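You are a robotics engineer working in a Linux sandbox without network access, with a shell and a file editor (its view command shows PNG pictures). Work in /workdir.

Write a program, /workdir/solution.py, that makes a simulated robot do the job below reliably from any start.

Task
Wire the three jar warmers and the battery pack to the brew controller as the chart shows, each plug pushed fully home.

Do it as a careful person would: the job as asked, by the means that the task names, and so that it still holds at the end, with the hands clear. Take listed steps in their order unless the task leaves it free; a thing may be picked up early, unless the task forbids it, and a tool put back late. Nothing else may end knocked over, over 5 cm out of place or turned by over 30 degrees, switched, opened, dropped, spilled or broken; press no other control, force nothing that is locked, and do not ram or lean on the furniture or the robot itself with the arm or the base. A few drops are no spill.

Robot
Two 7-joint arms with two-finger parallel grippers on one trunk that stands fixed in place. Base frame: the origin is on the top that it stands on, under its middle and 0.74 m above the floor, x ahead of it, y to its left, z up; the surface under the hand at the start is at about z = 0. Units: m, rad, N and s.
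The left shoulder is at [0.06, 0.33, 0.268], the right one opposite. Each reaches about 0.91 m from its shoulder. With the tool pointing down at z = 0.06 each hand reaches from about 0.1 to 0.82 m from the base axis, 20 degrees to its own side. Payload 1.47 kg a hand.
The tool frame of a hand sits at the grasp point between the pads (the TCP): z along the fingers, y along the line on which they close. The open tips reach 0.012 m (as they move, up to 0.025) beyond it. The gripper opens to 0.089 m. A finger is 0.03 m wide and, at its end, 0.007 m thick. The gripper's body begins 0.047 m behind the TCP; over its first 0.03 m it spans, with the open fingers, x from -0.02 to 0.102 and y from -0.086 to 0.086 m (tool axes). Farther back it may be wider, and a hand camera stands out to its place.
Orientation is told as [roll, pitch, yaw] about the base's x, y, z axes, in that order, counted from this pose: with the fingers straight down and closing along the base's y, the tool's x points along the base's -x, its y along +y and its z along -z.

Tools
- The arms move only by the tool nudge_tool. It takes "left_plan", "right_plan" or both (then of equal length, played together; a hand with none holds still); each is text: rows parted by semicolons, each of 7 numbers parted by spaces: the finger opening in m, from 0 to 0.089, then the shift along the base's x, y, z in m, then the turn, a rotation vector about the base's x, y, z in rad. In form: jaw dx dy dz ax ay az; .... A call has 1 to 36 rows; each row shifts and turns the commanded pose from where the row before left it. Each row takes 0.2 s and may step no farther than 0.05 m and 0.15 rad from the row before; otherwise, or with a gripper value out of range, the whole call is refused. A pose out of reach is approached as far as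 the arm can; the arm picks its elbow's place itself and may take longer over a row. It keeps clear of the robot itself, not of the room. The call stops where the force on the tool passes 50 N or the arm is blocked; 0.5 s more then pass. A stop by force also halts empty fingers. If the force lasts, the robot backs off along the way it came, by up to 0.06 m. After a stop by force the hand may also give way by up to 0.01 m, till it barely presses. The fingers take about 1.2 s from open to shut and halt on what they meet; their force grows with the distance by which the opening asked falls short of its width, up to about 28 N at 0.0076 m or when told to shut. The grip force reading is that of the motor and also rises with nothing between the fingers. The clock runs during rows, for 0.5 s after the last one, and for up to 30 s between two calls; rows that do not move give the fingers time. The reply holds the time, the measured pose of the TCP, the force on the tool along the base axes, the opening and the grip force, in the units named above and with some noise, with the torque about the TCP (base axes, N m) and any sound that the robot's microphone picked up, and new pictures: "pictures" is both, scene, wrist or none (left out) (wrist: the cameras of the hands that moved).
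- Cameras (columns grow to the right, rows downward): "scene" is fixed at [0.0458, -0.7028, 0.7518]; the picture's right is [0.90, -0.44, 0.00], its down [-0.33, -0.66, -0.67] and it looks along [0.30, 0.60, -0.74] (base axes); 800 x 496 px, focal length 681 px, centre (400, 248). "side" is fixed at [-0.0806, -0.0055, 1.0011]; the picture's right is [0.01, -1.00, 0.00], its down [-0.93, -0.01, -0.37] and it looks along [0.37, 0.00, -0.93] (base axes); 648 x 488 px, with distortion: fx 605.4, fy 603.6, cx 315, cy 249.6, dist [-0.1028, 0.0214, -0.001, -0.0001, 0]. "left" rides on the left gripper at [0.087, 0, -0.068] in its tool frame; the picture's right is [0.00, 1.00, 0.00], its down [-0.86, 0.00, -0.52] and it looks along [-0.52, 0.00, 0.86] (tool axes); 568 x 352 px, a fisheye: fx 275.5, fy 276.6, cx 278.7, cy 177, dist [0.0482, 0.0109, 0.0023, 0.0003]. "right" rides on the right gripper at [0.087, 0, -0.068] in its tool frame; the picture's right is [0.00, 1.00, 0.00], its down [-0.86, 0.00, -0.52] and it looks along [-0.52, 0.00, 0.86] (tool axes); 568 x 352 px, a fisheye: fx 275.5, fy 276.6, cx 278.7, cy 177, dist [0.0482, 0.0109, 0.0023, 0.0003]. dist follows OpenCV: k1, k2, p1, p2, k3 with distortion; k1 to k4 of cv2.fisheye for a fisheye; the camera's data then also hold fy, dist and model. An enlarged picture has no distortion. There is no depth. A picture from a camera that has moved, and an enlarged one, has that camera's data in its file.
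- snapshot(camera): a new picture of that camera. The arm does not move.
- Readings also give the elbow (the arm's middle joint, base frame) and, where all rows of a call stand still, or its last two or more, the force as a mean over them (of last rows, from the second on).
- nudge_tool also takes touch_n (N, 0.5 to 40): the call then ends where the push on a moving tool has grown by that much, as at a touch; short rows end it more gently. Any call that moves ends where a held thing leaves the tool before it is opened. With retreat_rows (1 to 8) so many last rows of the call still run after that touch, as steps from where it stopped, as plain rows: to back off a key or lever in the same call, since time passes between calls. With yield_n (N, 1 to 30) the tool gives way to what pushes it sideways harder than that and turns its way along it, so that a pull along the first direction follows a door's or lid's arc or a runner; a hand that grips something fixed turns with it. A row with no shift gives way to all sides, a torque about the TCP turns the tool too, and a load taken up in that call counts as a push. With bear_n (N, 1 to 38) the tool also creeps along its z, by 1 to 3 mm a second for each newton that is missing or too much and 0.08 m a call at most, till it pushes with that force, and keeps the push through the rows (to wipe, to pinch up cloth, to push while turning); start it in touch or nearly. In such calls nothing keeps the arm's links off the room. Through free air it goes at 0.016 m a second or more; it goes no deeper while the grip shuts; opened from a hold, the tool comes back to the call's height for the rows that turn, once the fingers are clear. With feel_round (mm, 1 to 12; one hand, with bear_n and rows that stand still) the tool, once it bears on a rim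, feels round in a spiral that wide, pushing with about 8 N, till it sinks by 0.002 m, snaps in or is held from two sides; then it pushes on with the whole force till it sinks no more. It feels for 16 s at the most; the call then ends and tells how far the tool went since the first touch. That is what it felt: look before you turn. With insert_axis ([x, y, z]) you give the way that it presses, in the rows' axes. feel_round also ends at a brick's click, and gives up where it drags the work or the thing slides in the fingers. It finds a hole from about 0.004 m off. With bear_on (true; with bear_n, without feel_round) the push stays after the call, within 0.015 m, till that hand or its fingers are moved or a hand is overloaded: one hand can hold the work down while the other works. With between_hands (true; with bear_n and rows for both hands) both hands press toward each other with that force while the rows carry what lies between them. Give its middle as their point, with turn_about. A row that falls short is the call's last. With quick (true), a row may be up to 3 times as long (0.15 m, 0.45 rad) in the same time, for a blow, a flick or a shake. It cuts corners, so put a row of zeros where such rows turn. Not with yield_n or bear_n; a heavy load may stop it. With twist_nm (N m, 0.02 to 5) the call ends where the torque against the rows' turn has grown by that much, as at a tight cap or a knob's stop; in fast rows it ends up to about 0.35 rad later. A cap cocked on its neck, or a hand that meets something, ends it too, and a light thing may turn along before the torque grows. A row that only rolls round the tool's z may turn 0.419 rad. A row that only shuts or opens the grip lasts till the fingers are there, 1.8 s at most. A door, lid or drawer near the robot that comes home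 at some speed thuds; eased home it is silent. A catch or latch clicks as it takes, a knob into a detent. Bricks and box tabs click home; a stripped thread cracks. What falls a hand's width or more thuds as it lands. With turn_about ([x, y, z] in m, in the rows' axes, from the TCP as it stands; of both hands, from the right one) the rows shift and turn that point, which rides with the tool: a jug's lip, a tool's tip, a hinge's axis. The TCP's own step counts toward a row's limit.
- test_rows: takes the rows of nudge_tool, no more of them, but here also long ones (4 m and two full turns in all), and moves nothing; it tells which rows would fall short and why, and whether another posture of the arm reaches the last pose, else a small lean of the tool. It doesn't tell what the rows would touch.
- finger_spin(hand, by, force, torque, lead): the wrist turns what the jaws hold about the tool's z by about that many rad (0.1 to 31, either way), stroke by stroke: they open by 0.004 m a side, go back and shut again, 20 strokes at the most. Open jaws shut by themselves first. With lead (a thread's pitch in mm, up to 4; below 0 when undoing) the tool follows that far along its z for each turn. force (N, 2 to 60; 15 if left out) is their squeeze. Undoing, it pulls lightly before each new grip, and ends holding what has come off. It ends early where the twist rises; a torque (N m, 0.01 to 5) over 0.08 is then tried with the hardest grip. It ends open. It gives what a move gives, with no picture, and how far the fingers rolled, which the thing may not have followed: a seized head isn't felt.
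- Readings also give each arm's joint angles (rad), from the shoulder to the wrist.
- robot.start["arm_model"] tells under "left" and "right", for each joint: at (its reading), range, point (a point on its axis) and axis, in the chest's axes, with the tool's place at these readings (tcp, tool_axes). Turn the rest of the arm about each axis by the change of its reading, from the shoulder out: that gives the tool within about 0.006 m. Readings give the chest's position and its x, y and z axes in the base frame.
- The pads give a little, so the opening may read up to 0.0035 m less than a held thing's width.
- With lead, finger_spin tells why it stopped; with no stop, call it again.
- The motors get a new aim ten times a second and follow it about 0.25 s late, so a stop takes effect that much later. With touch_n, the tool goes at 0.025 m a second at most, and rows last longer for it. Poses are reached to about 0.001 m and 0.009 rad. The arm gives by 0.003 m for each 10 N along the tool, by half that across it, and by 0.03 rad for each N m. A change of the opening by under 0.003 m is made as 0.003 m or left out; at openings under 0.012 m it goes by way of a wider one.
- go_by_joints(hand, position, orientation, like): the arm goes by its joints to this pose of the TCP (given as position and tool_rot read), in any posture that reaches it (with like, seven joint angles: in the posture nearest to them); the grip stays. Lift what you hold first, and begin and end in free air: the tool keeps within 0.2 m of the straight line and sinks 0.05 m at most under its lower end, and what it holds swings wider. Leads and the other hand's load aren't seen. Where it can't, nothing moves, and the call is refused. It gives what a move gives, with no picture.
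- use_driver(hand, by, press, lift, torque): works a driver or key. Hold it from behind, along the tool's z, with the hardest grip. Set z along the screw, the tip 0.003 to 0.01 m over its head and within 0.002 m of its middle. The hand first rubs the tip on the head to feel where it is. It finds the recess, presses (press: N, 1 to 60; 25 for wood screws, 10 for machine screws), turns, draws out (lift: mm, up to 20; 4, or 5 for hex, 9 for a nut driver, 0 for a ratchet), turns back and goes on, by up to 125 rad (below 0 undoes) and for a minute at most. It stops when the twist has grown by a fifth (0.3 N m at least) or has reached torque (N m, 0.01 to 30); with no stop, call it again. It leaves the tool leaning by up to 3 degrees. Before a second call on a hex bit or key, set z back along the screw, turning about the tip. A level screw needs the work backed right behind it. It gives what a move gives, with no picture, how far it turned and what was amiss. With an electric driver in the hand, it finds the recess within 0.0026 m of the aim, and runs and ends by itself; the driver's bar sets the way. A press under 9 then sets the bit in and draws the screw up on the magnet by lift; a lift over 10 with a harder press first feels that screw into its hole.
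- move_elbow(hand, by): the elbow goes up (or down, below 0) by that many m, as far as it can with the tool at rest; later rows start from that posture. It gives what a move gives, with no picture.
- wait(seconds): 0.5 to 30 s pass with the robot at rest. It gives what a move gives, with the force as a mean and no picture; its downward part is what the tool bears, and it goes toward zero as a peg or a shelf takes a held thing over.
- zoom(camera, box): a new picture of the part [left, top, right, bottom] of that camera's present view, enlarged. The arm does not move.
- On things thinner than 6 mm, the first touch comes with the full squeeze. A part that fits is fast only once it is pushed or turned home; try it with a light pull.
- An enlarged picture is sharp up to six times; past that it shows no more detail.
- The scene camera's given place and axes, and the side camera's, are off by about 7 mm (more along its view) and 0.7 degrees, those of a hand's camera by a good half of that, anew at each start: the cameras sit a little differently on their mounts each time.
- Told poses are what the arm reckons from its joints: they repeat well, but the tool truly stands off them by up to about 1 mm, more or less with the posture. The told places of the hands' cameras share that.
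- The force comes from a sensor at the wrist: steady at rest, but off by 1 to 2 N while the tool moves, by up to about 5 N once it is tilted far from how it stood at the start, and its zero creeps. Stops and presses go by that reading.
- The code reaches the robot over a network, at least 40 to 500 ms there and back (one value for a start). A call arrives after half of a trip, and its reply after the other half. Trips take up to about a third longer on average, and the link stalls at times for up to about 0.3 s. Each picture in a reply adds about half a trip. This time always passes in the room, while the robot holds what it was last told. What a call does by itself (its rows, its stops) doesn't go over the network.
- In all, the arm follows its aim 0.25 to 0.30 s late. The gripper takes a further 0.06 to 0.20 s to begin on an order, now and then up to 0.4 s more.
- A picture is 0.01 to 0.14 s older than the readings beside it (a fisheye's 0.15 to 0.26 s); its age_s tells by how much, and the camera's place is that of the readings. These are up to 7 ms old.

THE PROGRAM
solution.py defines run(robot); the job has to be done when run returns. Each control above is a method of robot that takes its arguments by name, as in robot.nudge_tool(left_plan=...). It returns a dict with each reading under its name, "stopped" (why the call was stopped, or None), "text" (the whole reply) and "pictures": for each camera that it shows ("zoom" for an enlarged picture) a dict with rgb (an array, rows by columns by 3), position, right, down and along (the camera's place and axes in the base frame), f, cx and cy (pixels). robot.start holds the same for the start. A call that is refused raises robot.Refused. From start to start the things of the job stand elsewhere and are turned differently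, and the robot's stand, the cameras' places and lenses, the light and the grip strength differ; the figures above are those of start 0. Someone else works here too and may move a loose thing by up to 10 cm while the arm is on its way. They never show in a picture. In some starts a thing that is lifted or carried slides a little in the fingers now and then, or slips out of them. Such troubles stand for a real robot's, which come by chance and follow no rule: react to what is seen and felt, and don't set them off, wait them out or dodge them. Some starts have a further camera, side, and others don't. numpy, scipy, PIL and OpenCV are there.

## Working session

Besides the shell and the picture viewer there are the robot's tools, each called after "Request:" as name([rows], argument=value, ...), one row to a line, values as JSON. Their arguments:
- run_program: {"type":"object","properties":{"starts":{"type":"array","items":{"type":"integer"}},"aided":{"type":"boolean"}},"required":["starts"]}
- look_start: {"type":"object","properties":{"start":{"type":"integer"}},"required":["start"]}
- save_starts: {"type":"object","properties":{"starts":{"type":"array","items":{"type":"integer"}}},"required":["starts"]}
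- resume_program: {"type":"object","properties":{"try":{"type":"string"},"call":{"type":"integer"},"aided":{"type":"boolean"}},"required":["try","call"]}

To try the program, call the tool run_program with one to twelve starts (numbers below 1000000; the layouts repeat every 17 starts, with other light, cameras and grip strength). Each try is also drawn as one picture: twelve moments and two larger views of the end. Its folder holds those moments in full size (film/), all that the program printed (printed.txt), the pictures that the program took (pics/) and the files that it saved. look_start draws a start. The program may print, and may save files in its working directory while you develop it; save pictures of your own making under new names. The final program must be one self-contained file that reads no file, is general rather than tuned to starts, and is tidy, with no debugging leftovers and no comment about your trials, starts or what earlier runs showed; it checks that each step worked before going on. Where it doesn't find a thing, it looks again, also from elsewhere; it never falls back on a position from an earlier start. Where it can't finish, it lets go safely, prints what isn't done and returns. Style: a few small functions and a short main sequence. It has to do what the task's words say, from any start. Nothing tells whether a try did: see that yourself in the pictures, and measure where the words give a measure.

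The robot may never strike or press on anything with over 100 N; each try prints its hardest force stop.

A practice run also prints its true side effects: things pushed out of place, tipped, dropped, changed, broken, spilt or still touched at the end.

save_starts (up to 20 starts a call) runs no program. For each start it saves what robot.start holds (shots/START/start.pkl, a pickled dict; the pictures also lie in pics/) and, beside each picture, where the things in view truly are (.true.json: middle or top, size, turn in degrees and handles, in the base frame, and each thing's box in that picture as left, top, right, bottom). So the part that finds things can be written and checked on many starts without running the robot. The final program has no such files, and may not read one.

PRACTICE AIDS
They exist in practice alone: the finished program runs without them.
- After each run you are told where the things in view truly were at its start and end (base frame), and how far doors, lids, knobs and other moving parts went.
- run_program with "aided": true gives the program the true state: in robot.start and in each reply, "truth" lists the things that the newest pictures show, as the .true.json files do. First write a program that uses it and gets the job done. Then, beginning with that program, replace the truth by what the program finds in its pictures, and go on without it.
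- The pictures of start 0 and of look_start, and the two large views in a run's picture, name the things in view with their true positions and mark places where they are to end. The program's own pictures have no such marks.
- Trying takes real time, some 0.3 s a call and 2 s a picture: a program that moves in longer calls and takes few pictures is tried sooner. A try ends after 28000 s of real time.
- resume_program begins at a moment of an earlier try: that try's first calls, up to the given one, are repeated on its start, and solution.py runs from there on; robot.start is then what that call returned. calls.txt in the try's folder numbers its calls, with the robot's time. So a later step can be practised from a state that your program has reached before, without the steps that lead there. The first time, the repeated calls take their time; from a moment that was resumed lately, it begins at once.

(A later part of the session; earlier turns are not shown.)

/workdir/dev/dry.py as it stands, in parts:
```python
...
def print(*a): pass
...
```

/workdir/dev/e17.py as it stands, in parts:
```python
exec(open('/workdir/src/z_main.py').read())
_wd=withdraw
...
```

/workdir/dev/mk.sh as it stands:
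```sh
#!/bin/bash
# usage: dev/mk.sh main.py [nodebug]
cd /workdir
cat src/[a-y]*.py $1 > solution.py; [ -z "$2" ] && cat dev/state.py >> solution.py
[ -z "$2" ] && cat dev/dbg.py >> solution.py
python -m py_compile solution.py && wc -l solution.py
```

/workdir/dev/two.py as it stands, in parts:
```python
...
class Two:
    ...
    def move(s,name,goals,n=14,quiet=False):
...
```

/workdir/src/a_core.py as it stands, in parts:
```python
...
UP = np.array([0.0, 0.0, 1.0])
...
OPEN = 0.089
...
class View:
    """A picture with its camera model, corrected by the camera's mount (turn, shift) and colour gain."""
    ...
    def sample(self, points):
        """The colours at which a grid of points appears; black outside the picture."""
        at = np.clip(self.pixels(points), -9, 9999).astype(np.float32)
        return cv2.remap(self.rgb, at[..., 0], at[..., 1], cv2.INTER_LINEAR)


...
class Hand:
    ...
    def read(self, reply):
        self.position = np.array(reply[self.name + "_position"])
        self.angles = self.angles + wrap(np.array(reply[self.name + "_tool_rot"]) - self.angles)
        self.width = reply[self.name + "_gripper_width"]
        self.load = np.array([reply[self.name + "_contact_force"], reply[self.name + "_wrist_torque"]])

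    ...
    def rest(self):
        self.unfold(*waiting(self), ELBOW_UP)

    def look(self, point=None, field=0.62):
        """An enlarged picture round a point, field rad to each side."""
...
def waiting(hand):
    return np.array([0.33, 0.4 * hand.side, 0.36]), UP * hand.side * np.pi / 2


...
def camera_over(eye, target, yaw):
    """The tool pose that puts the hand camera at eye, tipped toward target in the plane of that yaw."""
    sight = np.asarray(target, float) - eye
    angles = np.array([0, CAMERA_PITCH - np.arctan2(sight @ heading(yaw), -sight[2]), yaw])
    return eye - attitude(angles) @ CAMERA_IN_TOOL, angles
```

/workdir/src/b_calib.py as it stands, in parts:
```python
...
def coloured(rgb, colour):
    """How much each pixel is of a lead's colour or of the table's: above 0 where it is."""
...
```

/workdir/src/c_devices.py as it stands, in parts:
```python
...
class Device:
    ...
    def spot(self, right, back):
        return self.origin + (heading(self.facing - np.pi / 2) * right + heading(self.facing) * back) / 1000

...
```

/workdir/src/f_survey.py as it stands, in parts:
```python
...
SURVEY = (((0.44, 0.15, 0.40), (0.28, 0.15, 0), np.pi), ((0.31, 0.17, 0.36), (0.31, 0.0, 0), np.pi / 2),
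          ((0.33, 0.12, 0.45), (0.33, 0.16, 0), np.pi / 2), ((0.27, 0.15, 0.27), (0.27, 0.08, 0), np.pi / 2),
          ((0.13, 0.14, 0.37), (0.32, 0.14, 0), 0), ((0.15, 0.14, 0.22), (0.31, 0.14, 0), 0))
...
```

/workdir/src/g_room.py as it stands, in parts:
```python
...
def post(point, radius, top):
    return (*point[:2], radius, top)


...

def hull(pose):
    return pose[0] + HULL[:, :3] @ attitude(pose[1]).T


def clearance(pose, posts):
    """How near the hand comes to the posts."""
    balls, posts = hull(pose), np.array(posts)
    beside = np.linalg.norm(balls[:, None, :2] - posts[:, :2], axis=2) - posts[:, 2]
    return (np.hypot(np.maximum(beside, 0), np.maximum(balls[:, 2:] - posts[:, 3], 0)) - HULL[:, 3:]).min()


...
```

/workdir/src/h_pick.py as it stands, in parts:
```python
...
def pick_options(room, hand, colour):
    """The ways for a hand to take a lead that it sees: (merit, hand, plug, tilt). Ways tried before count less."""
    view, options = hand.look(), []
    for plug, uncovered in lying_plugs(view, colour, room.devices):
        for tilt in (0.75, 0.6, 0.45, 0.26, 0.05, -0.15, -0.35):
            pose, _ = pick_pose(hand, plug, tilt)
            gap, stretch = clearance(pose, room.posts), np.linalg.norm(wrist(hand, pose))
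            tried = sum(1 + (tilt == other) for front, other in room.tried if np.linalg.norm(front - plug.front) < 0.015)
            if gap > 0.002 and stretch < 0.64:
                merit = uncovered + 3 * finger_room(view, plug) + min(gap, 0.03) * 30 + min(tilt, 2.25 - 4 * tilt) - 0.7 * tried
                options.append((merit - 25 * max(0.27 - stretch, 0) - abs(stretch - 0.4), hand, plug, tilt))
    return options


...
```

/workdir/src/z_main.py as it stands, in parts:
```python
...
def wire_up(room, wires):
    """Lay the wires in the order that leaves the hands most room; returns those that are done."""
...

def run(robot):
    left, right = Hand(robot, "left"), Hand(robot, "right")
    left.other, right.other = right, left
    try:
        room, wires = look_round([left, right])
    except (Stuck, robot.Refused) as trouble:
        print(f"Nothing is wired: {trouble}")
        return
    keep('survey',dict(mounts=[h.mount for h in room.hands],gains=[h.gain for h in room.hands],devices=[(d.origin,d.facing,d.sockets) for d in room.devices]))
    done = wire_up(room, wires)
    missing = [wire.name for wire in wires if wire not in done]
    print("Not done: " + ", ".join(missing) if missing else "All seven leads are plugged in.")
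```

View /workdir/dev/v/m.jpg

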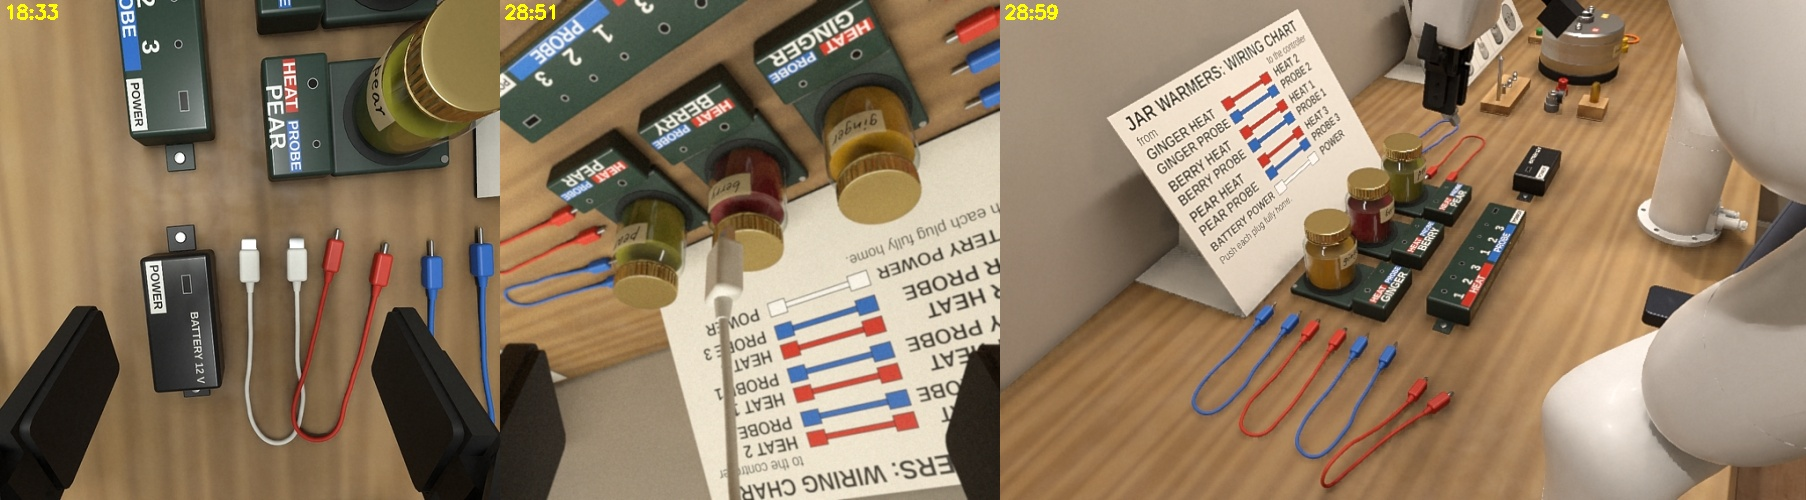

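```bash
cd /workdir && cat src/c_devices.py src/e_plugs.py src/f_survey.py
```

```text
# ---------------------------------------------------------------- devices

PAINT = dict(wood=(150, 120, 86), case=(55, 62, 58), red=(190, 75, 65), blue=(85, 115, 190),
             white=(190, 190, 180), text=(125, 130, 125))
RINGS = dict(red=(7.3, 7.3), blue=(5.3, 5.3), white=(14.0, 6.5))


@dataclass
class Face:
    """A device's top in mm, x to the right and y to the back: boxes (paint, x, y, width, depth), sockets."""
    height: float
    boxes: tuple
    sockets: dict


CONTROLLER = Face(0.032, (("case", 21, 21.6, 246, 58), ("red", -51, 0, 94, 12), ("blue", 51, 0, 94, 12),
                          ("white", 123, 0, 37.5, 12)),
                  {("red", 1): (-83, 35.2), ("red", 2): (-51, 35.2), ("red", 3): (-19, 35.2),
                   ("blue", 1): (19, 35.2), ("blue", 2): (51, 35.2), ("blue", 3): (83, 35.2),
                   ("white", 0): (123, 35.2)})
WARMER = Face(0.028, (("case", 0, 7.5, 88, 54), ("red", -22, 0, 38, 9.5), ("blue", 22, 0, 38, 9.5),
                      ("text", 0, -12.7, 56, 11.5)), {("red", 0): (-22, 16.7), ("blue", 0): (22, 16.7)})
BATTERY = Face(0.034, (("case", 30, 16.5, 106, 52), ("white", 0, 0, 41, 13), ("text", 50, 27, 58, 6)),
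               {("white", 0): (0, 23.8)})


@dataclass
class Device:
    face: Face
    origin: np.ndarray
    facing: float
    sockets: dict = None

    def spot(self, right, back):
        return self.origin + (heading(self.facing - np.pi / 2) * right + heading(self.facing) * back) / 1000

    def outside(self, points, box):
        """How far points lie outside one of the face's boxes, in mm."""
        offset = (points - self.spot(*box[1:3])) * 1000
        return np.maximum(abs(offset @ heading(self.facing - np.pi / 2)) - box[3] / 2,
                          abs(offset @ heading(self.facing)) - box[4] / 2)


def composite(views, points):
    """One map from many views: at each point a colour of middling brightness, so that glare drops out."""
    maps = np.array([view.sample(points) for view in views], np.float32)
    bright = np.where([unhidden(view, points) for view in views], maps.sum(-1), np.inf)
    rank = (np.isfinite(bright).sum(0) * 0.4).astype(int)
    choice = np.take_along_axis(np.argsort(bright, 0), rank[None], 0)
    return np.take_along_axis(maps, choice[..., None], 0)[0]


def tints(rgb):
    """Colour apart from brightness, which counts for little."""
    red, green, blue = np.moveaxis(rgb.astype(np.float32) + 10, -1, 0)
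    total = red + green + blue
    return np.dstack([(red - blue) / total, (red - green) / total, 0.07 * np.log(total)])


def likeness(image, face, facing, step):
    """For each pixel of a map, how well the face fits with the middle of its case there."""
    device, case = Device(face, np.zeros(3), facing), face.boxes[0]
    points = Patch(device.spot(*case[1:3]), 0, case[4] / 1000 + 0.02, case[3] / 1000 + 0.016, step).points
    model = np.full(points.shape, PAINT["wood"], np.float32)
    for box in face.boxes:
        model[device.outside(points, box) < 0] = PAINT[box[0]]
    rows, columns = np.array(model.shape[:2]) // 2
    padded = cv2.copyMakeBorder(image, rows, rows, columns, columns, cv2.BORDER_REPLICATE)
    return cv2.matchTemplate(tints(padded), tints(model), cv2.TM_CCOEFF_NORMED)[:image.shape[0], :image.shape[1]]


def locate_socket(views, guess, facing, colour):
    """The middle of a socket: its light ring is sought in each view and the lines of sight meet."""
    half = np.array(RINGS[colour]) / 2
    model = Patch(np.zeros(3), 0, (half[1] + 2.5) / 500, (half[0] + 2.5) / 500, 0.00025)
    across, back = abs(model.points[..., 1]) * 1000, abs(model.points[..., 0]) * 1000
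    off = np.maximum(across - half[0], back - half[1]) if colour == "white" else np.hypot(across, back) - half[0]
    ring = (np.exp(-(off / 0.7) ** 2) - 0.25 * (off < 0)).astype(np.float32)
    patch = Patch(guess, facing, model.shape[0] * model.step + 0.017, model.shape[1] * model.step + 0.017, model.step)
    sights = []
    for view in views:
        score, at = peak(cv2.matchTemplate(grey(view.sample(patch.points)), ring, cv2.TM_CCOEFF_NORMED))
        if score > 0.55 and unhidden(view, guess):
            sights.append((view.origin, unit(patch.place(at + (np.array(ring.shape[::-1]) - 1) / 2) - view.origin)))
    while len(sights) >= 3:
        point, miss = meet(*map(np.array, zip(*sights)))
        miss = np.linalg.norm(miss, axis=1)
        if miss.max() < 0.003 and abs(point[2] - guess[2]) < 0.006:
            return point
        del sights[miss.argmax()]
    raise Trouble(f"a {colour} socket was not seen clearly")


def find_devices(views):
    """The controller, the battery pack and the three warmers, with their sockets."""
    patch = Patch(np.array([0.33, -0.05, 0.031]), 0, 0.42, 0.86, 0.0015)
    image, free = composite(views, patch.points), np.ones(patch.shape, bool)
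    facings, devices = np.radians(np.arange(-12, 13, 1.5)), []
    for face, count in ((CONTROLLER, 1), (BATTERY, 1), (WARMER, 3)):
        scores = np.array([likeness(image, face, facing, patch.step) for facing in facings])
        for _ in range(count):
            k, row, column = np.unravel_index((scores * free).argmax(), scores.shape)
            device = Device(face, np.append(patch.points[row, column, :2], face.height), facings[k])
            device.origin = device.spot(*-np.array(face.boxes[0][1:3]))
            free &= device.outside(patch.points, face.boxes[0]) > 35
            device.sockets = {key: locate_socket(views, device.spot(*at), device.facing, key[0])
                              for key, at in face.sockets.items()}
            device.origin += np.mean([device.sockets[key] - device.spot(*at) for key, at in face.sockets.items()], 0)
            devices.append(device)
    return devices


# ---------------------------------------------------------------- plugs

BODY = dict(red=(0.013, 0.013, 0.028), blue=(0.013, 0.013, 0.028), white=(0.018, 0.011, 0.027))
BLADE = (0.012, 0.0045, 0.009)
ROUNDING = 0.0025
ON_TABLE = np.array([0.01, 0.0003, 0.01, 0.01, 0.3, 0.01])
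PIN = dict(red=0.009, blue=0.014, white=0.009)
EDGES = np.array([np.roll([a, b, t], k + 1) for k in range(3) for a in (-1, 1) for b in (-1, 1)
                  for t in np.linspace(-0.99, 0.99, 9 if k == 2 else 4)])


@dataclass
class Plug:
    """A plug: the middle of its body's front, and its axes (across, through, toward the tip) as columns."""
    colour: str
    front: np.ndarray
    axes: np.ndarray

    def along(self, distance):
        return self.front + self.axes[:, 2] * distance

    def moved(self, change):
        """Shifted and turned about its middle, in its own axes."""
        axes = self.axes @ turn(change[3:])
        return Plug(self.colour, self.along(-0.014) + self.axes @ change[:3] + axes[:, 2] * 0.014, axes)

    def quarters(self):
        """For a plug in a tool's frame: 0 if the fingers are on its sides, 1 if on its faces."""
        return int(abs(self.axes[1, 1]) > 0.7)

    def carried(self, position, axes):
        """From a tool's frame into the base frame."""
        return Plug(self.colour, position + axes @ self.front, axes @ self.axes)

    def outline(self, view, with_blade):
        """Pixels of points that lie a little inside the plug's outline, how far inside, and which of them count."""
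        found = []
        for size, middle, inset in ((BODY[self.colour], -0.5, ROUNDING), (BLADE, 0.5, 0.001))[:1 + with_blade]:
            local = EDGES * (np.array(size) / 2 - inset) + UP * size[2] * middle
            sight = (view.origin - self.front) @ self.axes - local
            rim = ((sight * EDGES > 0) & (abs(EDGES) == 1)).sum(1) == 1
            aside = abs((local * unit(np.cross(sight, UP))).sum(1))
            if size is BLADE:
                rim &= EDGES[:, 2] > 0.7
            else:
                rim &= (EDGES[:, 2] > -1) | (aside > 0.0035)
                rim &= (EDGES[:, 2] < 1) | (aside > (0.006 if self.colour == "white" else 0.0025))
            found.append((view.pixels(self.front + local @ self.axes.T), np.where(rim, inset, np.nan)))
        return [np.concatenate(part) for part in zip(*found)]


def disc(size):
    return cv2.getStructuringElement(cv2.MORPH_ELLIPSE, (size, size))


def edge_distance(view, shape):
    """For each pixel, how far it lies outside the parts where shape is above 0, as an angle."""
    mask = np.uint8(cv2.resize(shape, None, fx=2, fy=2) > 0)
    outside, inside = (cv2.distanceTransform(m, cv2.DIST_L2, 5) for m in (1 - mask, mask))
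    return cv2.resize(outside - inside + mask - 0.5, shape.shape[::-1], interpolation=cv2.INTER_AREA) / 2 / view.focal[0]


def fit_plug(views, shapes, guess, doubt, rolls=(0,)):
    """The plug pose whose outline fits the shapes in the views, and the share of the outline that does.

    doubt tells how far the guess may be off along and about each of its axes."""
    fields = [edge_distance(view, shape) * np.linalg.norm(guess.front - view.origin) for view, shape in zip(views, shapes)]

    def misses(change):
        found = []
        for view, field in zip(views, fields):
            at, inset = guess.moved(change).outline(view, guess.colour == "white" and len(views) > 1)
            found.append(map_coordinates(field, at.T[::-1], float, order=1, mode="nearest") + inset)
        return np.concatenate(found)

    def residuals(change, scale):
        miss = np.nan_to_num(misses(change)) / scale
        return np.append(np.sign(miss) * np.sqrt(np.log1p(miss ** 2)), change / doubt)

    fits = []
    for roll in rolls:
        change = np.array([0, 0, 0, 0, 0, roll], float)
        for scale in (0.003, 0.0012, 0.0005):
            result = least_squares(residuals, change, x_scale=[0.001] * 3 + [0.06] * 3, args=(scale,), max_nfev=25)
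            change = result.x
        fits.append((result.cost, tuple(change)))
    change = np.array(min(fits)[1])
    miss = misses(change)
    return guess.moved(change), np.mean(abs(miss[np.isfinite(miss)]) < 0.0009)


def lying_plugs(view, colour, devices):
    """The plugs of a colour that lie on the table, each with whether its lead lies uncovered."""
    patch = Patch(np.array([0.33, view.origin[1], 0.007]), 0, 0.72, 0.7, 0.001)
    rgb, seen = view.sample(patch.points), unhidden(view, patch.points)
    for device in devices:
        lifted = patch.points + (view.origin - patch.points) * (device.origin[2] - 0.007) / (view.origin[2] - 0.007)
        seen &= device.outside(lifted, device.face.boxes[0]) > 2
    mask, wood = np.uint8((coloured(rgb, colour) > 0) & seen), coloured(rgb, "wood") > 0
    leads = cv2.connectedComponents(mask)[1]
    count, blobs = cv2.connectedComponents(cv2.morphologyEx(mask, cv2.MORPH_OPEN, disc(9)))
    found = []
    for k in range(1, count):
        blob = np.uint8(blobs == k)
        middle, size, angle = cv2.minAreaRect(cv2.findNonZero(blob))
        around = cv2.dilate(blob, disc(19)) > cv2.dilate(blob, disc(5))
        if not (9 < min(size) < 28 and 21 < max(size) < 55 and wood[around].mean() > 0.45):
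            continue
        middle, way = patch.place(middle), heading(-np.radians(angle) - np.pi / 2 * (size[0] > size[1]))
        lead = leads[blob > 0][0]
        offsets = patch.points[leads == lead] - middle
        cable = offsets[(np.linalg.norm(offsets, axis=1) < 0.05) & (abs(offsets @ np.cross(UP, way)) < 0.012)] @ way
        cable = cable[abs(cable) > 0.022]
        way *= -np.sign(cable.sum() or 1)
        front = middle * [1, 1, 0] + way * 0.013 + UP * BODY[colour][1] / 2
        guess = Plug(colour, front, np.column_stack([np.cross(UP, way), UP, way]))
        plug, fit = fit_plug([view], [coloured(view.rgb, colour)], guess, ON_TABLE)
        if fit > 0.6 and len(cable) > 10:
            found.append((plug, lead))
    return [(plug, sum(other == lead for _, other in found) == 2) for plug, lead in found]


# ---------------------------------------------------------------- survey

# Camera place, point looked at and yaw for the left hand; the right hand's are their mirror images.
SURVEY = (((0.44, 0.15, 0.40), (0.28, 0.15, 0), np.pi), ((0.31, 0.17, 0.36), (0.31, 0.0, 0), np.pi / 2),
          ((0.33, 0.12, 0.45), (0.33, 0.16, 0), np.pi / 2), ((0.27, 0.15, 0.27), (0.27, 0.08, 0), np.pi / 2),
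          ((0.13, 0.14, 0.37), (0.32, 0.14, 0), 0), ((0.15, 0.14, 0.22), (0.31, 0.14, 0), 0))


def survey(hands, middle):
    """Look at the table from all sides of a line y = middle and calibrate the hand cameras."""
    views = []
    for eye, target, yaw in SURVEY:
        move([(hand, *camera_over(*np.array([eye, target]) * [1, hand.side, 1] + [0, middle, 0], yaw * hand.side), OPEN)
              for hand in hands])
        views += [hand.look() for hand in hands]
    views = [View(view.picture) for view in views]
    owners = np.arange(len(views)) % 2
    for k, (hand, mount) in enumerate(zip(hands, fit_mounts(views, owners))):
        hand.mount, hand.gain = mount, balance(views[k::2])
    return [View(view.picture, hands[k].mount, hands[k].gain) for view, k in zip(views, owners)]


def study_chart(hands, views, controller, warmers):
    """Read the chart behind the warmers, from other places if need be."""
    hand, middle = hands[0], np.mean([warmer.origin for warmer in warmers], 0)
    hands[1].rest()
    for back, aside in ((0.09, 0), (0.12, -0.07), (0.12, 0.07), (0.16, 0), (0.05, 0)):
        hand.go(*camera_over(middle + [-back, aside, 0.3], middle + [0.24, aside, 0.15], 0))
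        try:
            return read_chart(hand.look(), views, controller, warmers)
        except Trouble as trouble:
            print(trouble)
    raise Trouble("the chart could not be read")
```

```bash
cd /workdir && python - <<'E'
p='src/g_room.py'; s=open(p).read()
s=s.replace('''def hull(pose):''','''def case_posts(devices):
    """Posts that cover the devices' cases, with a margin for open fingers."""
    return [post(device.spot(x + right, y + back), 0.006, device.face.height)
            for device in devices for _, x, y, width, depth in device.face.boxes[:1]
            for right in np.linspace(-width, width, 25) / 2 for back in np.linspace(-depth, depth, 7) / 2]


def hull(pose):''')
open(p,'w').write(s)
p='src/h_pick.py'; s=open(p).read()
s=s.replace("view, options = hand.look(), []","view, posts, options = hand.look(), room.posts + case_posts(room.devices), []")
s=s.replace("gap, stretch = clearance(pose, room.posts), np","gap, stretch = clearance(pose, posts), np")
open(p,'w').write(s)
p='src/z_main.py'; s=open(p).read()
s=s.replace('''def run(robot):''','''def standing(room, wires):
    """Those of the wires whose plugs are both seen to stand in their sockets."""
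    views = look_from(room.hands, room.middle, SURVEY[1:2] + SURVEY[4:5])
    for hand in room.hands:
        hand.rest()

    def seen(socket, colour):
        points = socket + np.outer(np.linspace(0.006, 0.024, 10), UP)[None]
        shares = [np.mean(coloured(view.sample(points), colour) > 0) for view in views]
        print('SEEN', colour, socket, shares)
        return sorted(shares)[-2] > 0.5

    return [wire for wire in wires if all([seen(socket, wire.colour) for socket in wire.sockets])]


def run(robot):''')
s=s.replace("done = wire_up(room, wires)","done = standing(room, wire_up(room, wires))")
open(p,'w').write(s)
p='src/f_survey.py'; s=open(p).read()
s=s.replace('''def survey(hands, middle):
    """Look at the table from all sides of a line y = middle and calibrate the hand cameras."""
    views = []
    for eye, target, yaw in SURVEY:
        move([(hand, *camera_over(*np.array([eye, target]) * [1, hand.side, 1] + [0, middle, 0], yaw * hand.side), OPEN)
              for hand in hands])
        views += [hand.look() for hand in hands]
    views = [View(view.picture) for view in views]
''','''def look_from(hands, middle, places):
    """Both hands' views from places on either side of a line y = middle."""
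    views = []
    for eye, target, yaw in places:
        move([(hand, *camera_over(*np.array([eye, target]) * [1, hand.side, 1] + [0, middle, 0], yaw * hand.side), OPEN)
              for hand in hands])
        views += [hand.look() for hand in hands]
    return views


def survey(hands, middle):
    """Look at the table from all sides and calibrate the hand cameras."""
    views = [View(view.picture) for view in look_from(hands, middle, SURVEY)]
''')
open(p,'w').write(s)
E
cat src/b_calib.py | sed -n 1,60p; python - <<'E'
import sys; sys.path.insert(0,'/workdir/dev')
from two import *
for mid in (-0.149,-0.099,-0.049,0.001,-0.07):
    T=Two(); H=lambda d:type('H',(),dict(side=d))
    T.move('w',{d:waiting(H(d)) for d in(1,-1)},quiet=True)
    for eye,target,yaw in SURVEY[1:2]+SURVEY[4:5]:
        T.move(str(mid),{d:camera_over(*np.array([eye,target])*[1,d,1]+[0,mid,0],yaw*d) for d in (1,-1)})
E
```

```text
# ---------------------------------------------------------------- maps and calibration

class Patch:
    """A level rectangle of the room as a picture: up is the direction `facing`, as a reader sees it."""

    def __init__(self, middle, facing, depth, width, step):
        self.step, self.shape = step, (int(depth / step), int(width / step))
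        self.right, self.down = heading(facing - np.pi / 2) * step, -heading(facing) * step
        self.corner = middle - (self.right * (self.shape[1] - 1) + self.down * (self.shape[0] - 1)) / 2
        self.points = self.place(np.dstack(np.meshgrid(np.arange(self.shape[1]), np.arange(self.shape[0]))))

    def place(self, pixels):
        pixels = np.asarray(pixels, float)
        return self.corner + pixels[..., :1] * self.right + pixels[..., 1:] * self.down


def unhidden(view, points):
    """Which points are inside the picture and clear of the open fingers."""
    at = view.pixels(points)
    inside = ((at > 2) & (at < np.array(view.rgb.shape[1::-1]) - 3)).all(-1)
    across, down = np.moveaxis((at - view.centre) / view.focal, -1, 0)
    return inside & ((down < 0.15) | (np.abs(across) < 0.3))


def grey(rgb):
    return rgb.astype(np.float32).mean(-1)


def blur(image, sigma):
    return cv2.GaussianBlur(image.astype(np.float32), (0, 0), sigma)


def coloured(rgb, colour):
    """How much each pixel is of a lead's colour or of the table's: above 0 where it is."""
    red, green, blue = np.moveaxis(blur(rgb, 0.7) + 8, -1, 0)
    cool, ruddy = (blue - red) / (blue + red), (red - green) / (red + green)
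    tests = dict(red=(ruddy - (green - blue) / (green + blue) - 0.125,), blue=(cool - 0.08,),
                 white=(cool + 0.135, 0.12 - cool, 0.3 * np.log(blue / 115)),
                 wood=(-0.15 - cool, 0.25 - ruddy, 0.3 * np.log(red / 50)))
    return np.min(tests[colour], 0)


def balance(views):
    """The gain that gives the table top its usual colour in a camera's views."""
    points = Patch(np.array([0.2, 0, 0]), 0, 0.4, 0.9, 0.01).points
    return np.array(PAINT["wood"]) / np.median(np.vstack([view.sample(points)[unhidden(view, points)] for view in views]), 0)


def meet(origins, rays, weights=None):
    """The point nearest to rays (..., view, 3) and each ray's miss, as an angle."""
    across = np.eye(3) - rays[..., :, None] * rays[..., None, :]
    if weights is not None:
        across = across * weights[..., None, None]
    point = np.linalg.solve(across.sum(-3) + 1e-9 * np.eye(3), (across @ origins[..., None]).sum(-3))[..., 0]
    return point, (across @ unit(point[..., None, :] - origins)[..., None])[..., 0]


def peak(scores):
-0.149       gap 0.273 at 1.0 Lfinger Rfinger apart 0.766 q6 0.76 pole 0.215  [[0.6, -0.5, -0.0, 2.7, 1.3, 0.8, -1.9], [0.2, -0.6, -0.8, 2.6, 0.5, 1.4, -2.1]]
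-0.149       gap 0.164 at 1.0 Lfinger Rfinger apart 0.320 q6 0.85 pole 0.069  [[0.8, -0.4, 0.3, 2.2, 0.2, 1.3, -2.1], [0.6, -1.1, -0.2, 2.6, -0.1, 1.7, -2.6]]
-0.099       gap 0.273 at 1.0 Lfinger Rfinger apart 0.766 q6 0.87 pole 0.230  [[0.6, -0.7, -0.1, 2.8, 1.2, 0.9, -1.9], [0.2, -0.7, -0.6, 2.7, 0.6, 1.3, -2.0]]
-0.099       gap 0.164 at 1.0 Lfinger Rfinger apart 0.320 q6 0.96 pole 0.075  [[0.8, -0.5, 0.2, 2.3, 0.1, 1.4, -2.2], [0.7, -1.0, -0.1, 2.6, -0.1, 1.7, -2.5]]
-0.049       gap 0.273 at 1.0 Lfinger Rfinger apart 0.766 q6 0.99 pole 0.235  [[0.5, -0.7, -0.3, 2.8, 1.0, 1.0, -1.9], [0.3, -0.8, -0.5, 2.8, 0.7, 1.2, -2.0]]
-0.049       gap 0.164 at 1.0 Lfinger Rfinger apart 0.320 q6 1.07 pole 0.098  [[0.8, -0.6, 0.1, 2.4, 0.1, 1.4, -2.3], [0.7, -0.9, -0.0, 2.5, 0.0, 1.6, -2.4]]
0.001        gap 0.273 at 1.0 Lfinger Rfinger apart 0.766 q6 1.11 pole 0.235  [[0.4, -0.8, -0.4, 2.8, 0.8, 1.1, -1.9], [0.4, -0.8, -0.4, 2.8, 0.8, 1.1, -1.9]]
0.001        gap 0.164 at 1.0 Lfinger Rfinger apart 0.320 q6 1.18 pole 0.130  [[0.8, -0.8, 0.0, 2.5, 0.1, 1.5, -2.3], [0.8, -0.8, 0.0, 2.5, 0.1, 1.5, -2.3]]
-0.07        gap 0.273 at 1.0 Lfinger Rfinger apart 0.766 q6 0.94 pole 0.235  [[0.5, -0.7, -0.2, 2.8, 1.1, 0.9, -1.9], [0.2, -0.7, -0.6, 2.8, 0.6, 1.3, -2.0]]
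-0.07        gap 0.164 at 1.0 Lfinger Rfinger apart 0.320 q6 1.02 pole 0.087  [[0.8, -0.6, 0.1, 2.4, 0.1, 1.4, -2.2], [0.7, -1.0, -0.1, 2.6, -0.0, 1.6, -2.5]]
```

```bash
cd /workdir && dev/mk.sh src/z_main.py && cp -r src old/src_ctx9a && python dev/dry.py o1 | tail -3
```

```text
1394 solution.py
  M-blue1 [('right', 0, 0), ('left', 0, 0)] picker right call 0 149
  R-red3 [('left', 0, 0), ('right', 0, 0)] picker left call 0 295
     change_places:102 gap (0.152, 'finger', 'wrist') cord 0.296 room 0.085 sv 0.110  T 0
```

Request:
run_program(starts=[99,100,101,102,103,104,105,106,107,108,109,110])

```text
start 99: the program crashed; ended at 104 s after 51 calls; force stops 0; side effects: white lead6 b is still touched; picture: runs/031_start99/film.png
truly, at the start (base frame, m): red lead middle [0.054, 0.172, 0.003]; red plug middle [0.093, 0.081, 0.007], turned -145.0 degrees; red plug middle [0.126, 0.104, 0.007], turned -145.0 degrees; red lead middle [0.351, -0.466, 0.003]; red plug middle [0.331, -0.369, 0.007], turned -180.0 degrees; red plug middle [0.371, -0.369, 0.007], turned -180.0 degrees; red lead middle [0.345, 0.159, 0.003]; red plug middle [0.32, 0.063, 0.007], turned 177.0 degrees; red plug middle [0.359, 0.061, 0.007], turned 177.0 degrees; blue lead middle [0.479, -0.484, 0.003]; blue plug middle [0.437, -0.391, 0.007], turned -167.0 degrees; blue plug middle [0.476, -0.382, 0.007], turned -167.0 degrees; blue lead middle [0.225, 0.182, 0.003]; blue plug middle [0.242, 0.082, 0.007], turned -159.0 degrees; blue plug middle [0.28, 0.096, 0.007], turned -159.0 degrees; blue lead middle [0.398, 0.226, 0.003]
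truly, at the end (base frame, m): red lead middle [0.054, 0.172, 0.003]; red plug middle [0.093, 0.081, 0.007], turned -145.0 degrees; red plug middle [0.126, 0.104, 0.007], turned -145.0 degrees; red lead middle [0.351, -0.466, 0.003]; red plug middle [0.331, -0.369, 0.007], turned -180.0 degrees; red plug middle [0.371, -0.369, 0.007], turned -180.0 degrees; red lead middle [0.345, 0.159, 0.003]; red plug middle [0.32, 0.063, 0.007], turned 177.0 degrees; red plug middle [0.359, 0.061, 0.007], turned 177.0 degrees; blue lead middle [0.479, -0.484, 0.003]; blue plug middle [0.437, -0.391, 0.007], turned -167.0 degrees; blue plug middle [0.476, -0.382, 0.007], turned -167.0 degrees; blue lead middle [0.225, 0.182, 0.003]; blue plug middle [0.242, 0.082, 0.007], turned -159.0 degrees; blue plug middle [0.28, 0.096, 0.007], turned -159.0 degrees; blue lead middle [0.398, 0.226, 0.003]
Traceback (most recent call last):
  File "solution.py", line 1392, in run
    try: return _run(_Log(robot))
                ~~~~^^^^^^^^^^^^^
  File "solution.py", line 1326, in run
    done = standing(room, wire_up(room, wires))
                          ~~~~~~~^^^^^^^^^^^^^
  File "solution.py", line 1293, in wire_up
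    done |= {lay_wire(room, ranking(done))}
             ~~~~~~~~^^^^^^^^^^^^^^^^^^^^^
  File "solution.py", line 1243, in lay_wire
    connect(room, steps)
    ~~~~~~~^^^^^^^^^^^^^
  File "solution.py", line 1199, in connect
    get_ready(steps)
    ~~~~~~~~~^^^^^^^
  File "solution.py", line 1164, in get_ready
    catch(lower.hand, lower.quarters)
    ~~~~~^^^^^^^^^^^^^^^^^^^^^^^^^^^^
  File "solution.py", line 988, in catch
    plug = sight_plug(catcher, holder, turned)
  File "solution.py", line 976, in sight_plug
    note_catch(catcher, plug, fit)
    ~~~~~~~~~~^^^^^^^^^^^^^^^^^^^^
  File "solution.py", line 1351, in note_catch
    print('CATCH',catcher.name,plug.colour,'call',catcher.robot.n,'fit %.2f'%fit,'front',plug.front,'way',plug.axes[:,2],'truth',_near(catcher.robot,plug.colour,plug.along(-0.014)))
                                                                                                                                 ~~~~~^^^^^^^^^^^^^^^^^^^^^^^^^^^^^^^^^^^^^^^^^^^^^^
  File "solution.py", line 1346, in _near
    T=truth(robot,colour)
  File "solution.py", line 1343, in truth
    return [(t['centre'],t.get('yaw'),t.get('tilt')) for t in getattr(robot,'truth',[]) if t['name']==colour+' plug' and t['centre'][2]>0.012]
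                                                              ~~~~~~~^^^^^^^^^^^^^^^^^^
TypeError: 'function' object is not iterable

start 100: the program crashed; ended at 106 s after 51 calls; force stops 0; side effects: red lead0 b is still touched; picture: runs/031_start100/film.png
truly, at the start (base frame, m): red lead middle [0.219, 0.25, 0.003]; red plug middle [0.194, 0.154, 0.007], turned 177.0 degrees; red plug middle [0.234, 0.152, 0.007], turned 177.0 degrees; red lead middle [0.45, -0.366, 0.003]; red plug middle [0.432, -0.269, 0.007], turned 180.0 degrees; red plug middle [0.472, -0.269, 0.007], turned 180.0 degrees; red lead middle [0.438, 0.266, 0.003]; red plug middle [0.418, 0.169, 0.007], turned -180.0 degrees; red plug middle [0.458, 0.169, 0.007], turned 180.0 degrees; blue lead middle [0.545, -0.432, 0.003]; blue plug middle [0.498, -0.341, 0.007], turned -164.0 degrees; blue plug middle [0.537, -0.33, 0.007], turned -164.0 degrees; blue lead middle [0.33, 0.288, 0.003]; blue plug middle [0.338, 0.187, 0.007], turned -164.0 degrees; blue plug middle [0.376, 0.198, 0.007], turned -164.0 degrees; blue lead middle [0.509, 0.266, 0.003]
truly, at the end (base frame, m): red lead middle [0.338, -0.008, 0.418]; red plug middle [0.323, -0.008, 0.245], turned 5.0 degrees; red plug middle [0.33, -0.02, 0.589], turned 180.0 degrees; red lead middle [0.45, -0.366, 0.003]; red plug middle [0.432, -0.269, 0.007], turned 180.0 degrees; red plug middle [0.472, -0.269, 0.007], turned 180.0 degrees; red lead middle [0.438, 0.266, 0.003]; red plug middle [0.418, 0.169, 0.007], turned -180.0 degrees; red plug middle [0.458, 0.169, 0.007], turned 180.0 degrees; blue lead middle [0.545, -0.432, 0.003]; blue plug middle [0.498, -0.341, 0.007], turned -164.0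 degrees; blue plug middle [0.537, -0.33, 0.007], turned -164.0 degrees; blue lead middle [0.33, 0.288, 0.003]; blue plug middle [0.338, 0.187, 0.007], turned -164.0 degrees; blue plug middle [0.376, 0.198, 0.007], turned -164.0 degrees; blue lead middle [0.509, 0.266, 0.003]
Traceback (most recent call last):
  File "solution.py", line 1392, in run
    try: return _run(_Log(robot))
                ~~~~^^^^^^^^^^^^^
  File "solution.py", line 1326, in run
    done = standing(room, wire_up(room, wires))
                          ~~~~~~~^^^^^^^^^^^^^
  File "solution.py", line 1293, in wire_up
    done |= {lay_wire(room, ranking(done))}
             ~~~~~~~~^^^^^^^^^^^^^^^^^^^^^
  File "solution.py", line 1243, in lay_wire
    connect(room, steps)
    ~~~~~~~^^^^^^^^^^^^^
  File "solution.py", line 1199, in connect
    get_ready(steps)
    ~~~~~~~~~^^^^^^^
  File "solution.py", line 1164, in get_ready
    catch(lower.hand, lower.quarters)
    ~~~~~^^^^^^^^^^^^^^^^^^^^^^^^^^^^
  File "solution.py", line 988, in catch
    plug = sight_plug(catcher, holder, turned)
  File "solution.py", line 976, in sight_plug
    note_catch(catcher, plug, fit)
    ~~~~~~~~~~^^^^^^^^^^^^^^^^^^^^
  File "solution.py", line 1351, in note_catch
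    print('CATCH',catcher.name,plug.colour,'call',catcher.robot.n,'fit %.2f'%fit,'front',plug.front,'way',plug.axes[:,2],'truth',_near(catcher.robot,plug.colour,plug.along(-0.014)))
                                                                                                                                 ~~~~~^^^^^^^^^^^^^^^^^^^^^^^^^^^^^^^^^^^^^^^^^^^^^^
  File "solution.py", line 1346, in _near
    T=truth(robot,colour)
  File "solution.py", line 1343, in truth
    return [(t['centre'],t.get('yaw'),t.get('tilt')) for t in getattr(robot,'truth',[]) if t['name']==colour+' plug' and t['centre'][2]>0.012]
                                                              ~~~~~~~^^^^^^^^^^^^^^^^^^
TypeError: 'function' object is not iterable

start 101: the program crashed; ended at 106 s after 51 calls; force stops 0; side effects: red lead1 a is still touched; picture: runs/031_start101/film.png
truly, at the start (base frame, m): red lead middle [0.183, 0.256, 0.003]; red plug middle [0.155, 0.16, 0.007], turned 176.0 degrees; red plug middle [0.195, 0.157, 0.007], turned 176.0 degrees; red lead middle [0.4, -0.366, 0.003]; red plug middle [0.381, -0.269, 0.007], turned -180.0 degrees; red plug middle [0.421, -0.269, 0.007], turned 180.0 degrees; red lead middle [0.389, 0.266, 0.003]; red plug middle [0.368, 0.169, 0.007], turned -180.0 degrees; red plug middle [0.408, 0.169, 0.007], turned 180.0 degrees; blue lead middle [0.473, -0.367, 0.003]; blue plug middle [0.453, -0.267, 0.007], turned -180.0 degrees; blue plug middle [0.493, -0.267, 0.007], turned 180.0 degrees; blue lead middle [0.275, 0.321, 0.003]; blue plug middle [0.245, 0.224, 0.007], turned 174.0 degrees; blue plug middle [0.285, 0.22, 0.007], turned 174.0 degrees; blue lead middle [0.459, 0.299, 0.003]
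truly, at the end (base frame, m): red lead middle [0.183, 0.256, 0.003]; red plug middle [0.155, 0.16, 0.007], turned 176.0 degrees; red plug middle [0.195, 0.157, 0.007], turned 176.0 degrees; red lead middle [0.321, 0.001, 0.416]; red plug middle [0.33, 0.046, 0.573], turned 180.0 degrees; red plug middle [0.336, -0.001, 0.244], turned 9.0 degrees; red lead middle [0.389, 0.266, 0.003]; red plug middle [0.368, 0.169, 0.007], turned -180.0 degrees; red plug middle [0.408, 0.169, 0.007], turned 180.0 degrees; blue lead middle [0.473, -0.367, 0.003]; blue plug middle [0.453, -0.267, 0.007], turned -180.0 degrees; blue plug middle [0.493, -0.267, 0.007], turned 180.0 degrees; blue lead middle [0.275, 0.321, 0.003]; blue plug middle [0.245, 0.224, 0.007], turned 174.0 degrees; blue plug middle [0.285, 0.22, 0.007], turned 174.0 degrees; blue lead middle [0.459, 0.299, 0.003]
Traceback (most recent call last):
  File "solution.py", line 1392, in run
    try: return _run(_Log(robot))
                ~~~~^^^^^^^^^^^^^
  File "solution.py", line 1326, in run
    done = standing(room, wire_up(room, wires))
                          ~~~~~~~^^^^^^^^^^^^^
  File "solution.py", line 1293, in wire_up
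    done |= {lay_wire(room, ranking(done))}
             ~~~~~~~~^^^^^^^^^^^^^^^^^^^^^
  File "solution.py", line 1243, in lay_wire
    connect(room, steps)
    ~~~~~~~^^^^^^^^^^^^^
  File "solution.py", line 1199, in connect
    get_ready(steps)
    ~~~~~~~~~^^^^^^^
  File "solution.py", line 1164, in get_ready
    catch(lower.hand, lower.quarters)
    ~~~~~^^^^^^^^^^^^^^^^^^^^^^^^^^^^
  File "solution.py", line 988, in catch
    plug = sight_plug(catcher, holder, turned)
  File "solution.py", line 976, in sight_plug
    note_catch(catcher, plug, fit)
    ~~~~~~~~~~^^^^^^^^^^^^^^^^^^^^
  File "solution.py", line 1351, in note_catch
    print('CATCH',catcher.name,plug.colour,'call',catcher.robot.n,'fit %.2f'%fit,'front',plug.front,'way',plug.axes[:,2],'truth',_near(catcher.robot,plug.colour,plug.along(-0.014)))
                                                                                                                                 ~~~~~^^^^^^^^^^^^^^^^^^^^^^^^^^^^^^^^^^^^^^^^^^^^^^
  File "solution.py", line 1346, in _near
    T=truth(robot,colour)
  File "solution.py", line 1343, in truth
    return [(t['centre'],t.get('yaw'),t.get('tilt')) for t in getattr(robot,'truth',[]) if t['name']==colour+' plug' and t['centre'][2]>0.012]
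                                                              ~~~~~~~^^^^^^^^^^^^^^^^^^
TypeError: 'function' object is not iterable

start 102: the program crashed; ended at 115 s after 51 calls; force stops 0; side effects: red lead1 a is still touched; picture: runs/031_start102/film.png
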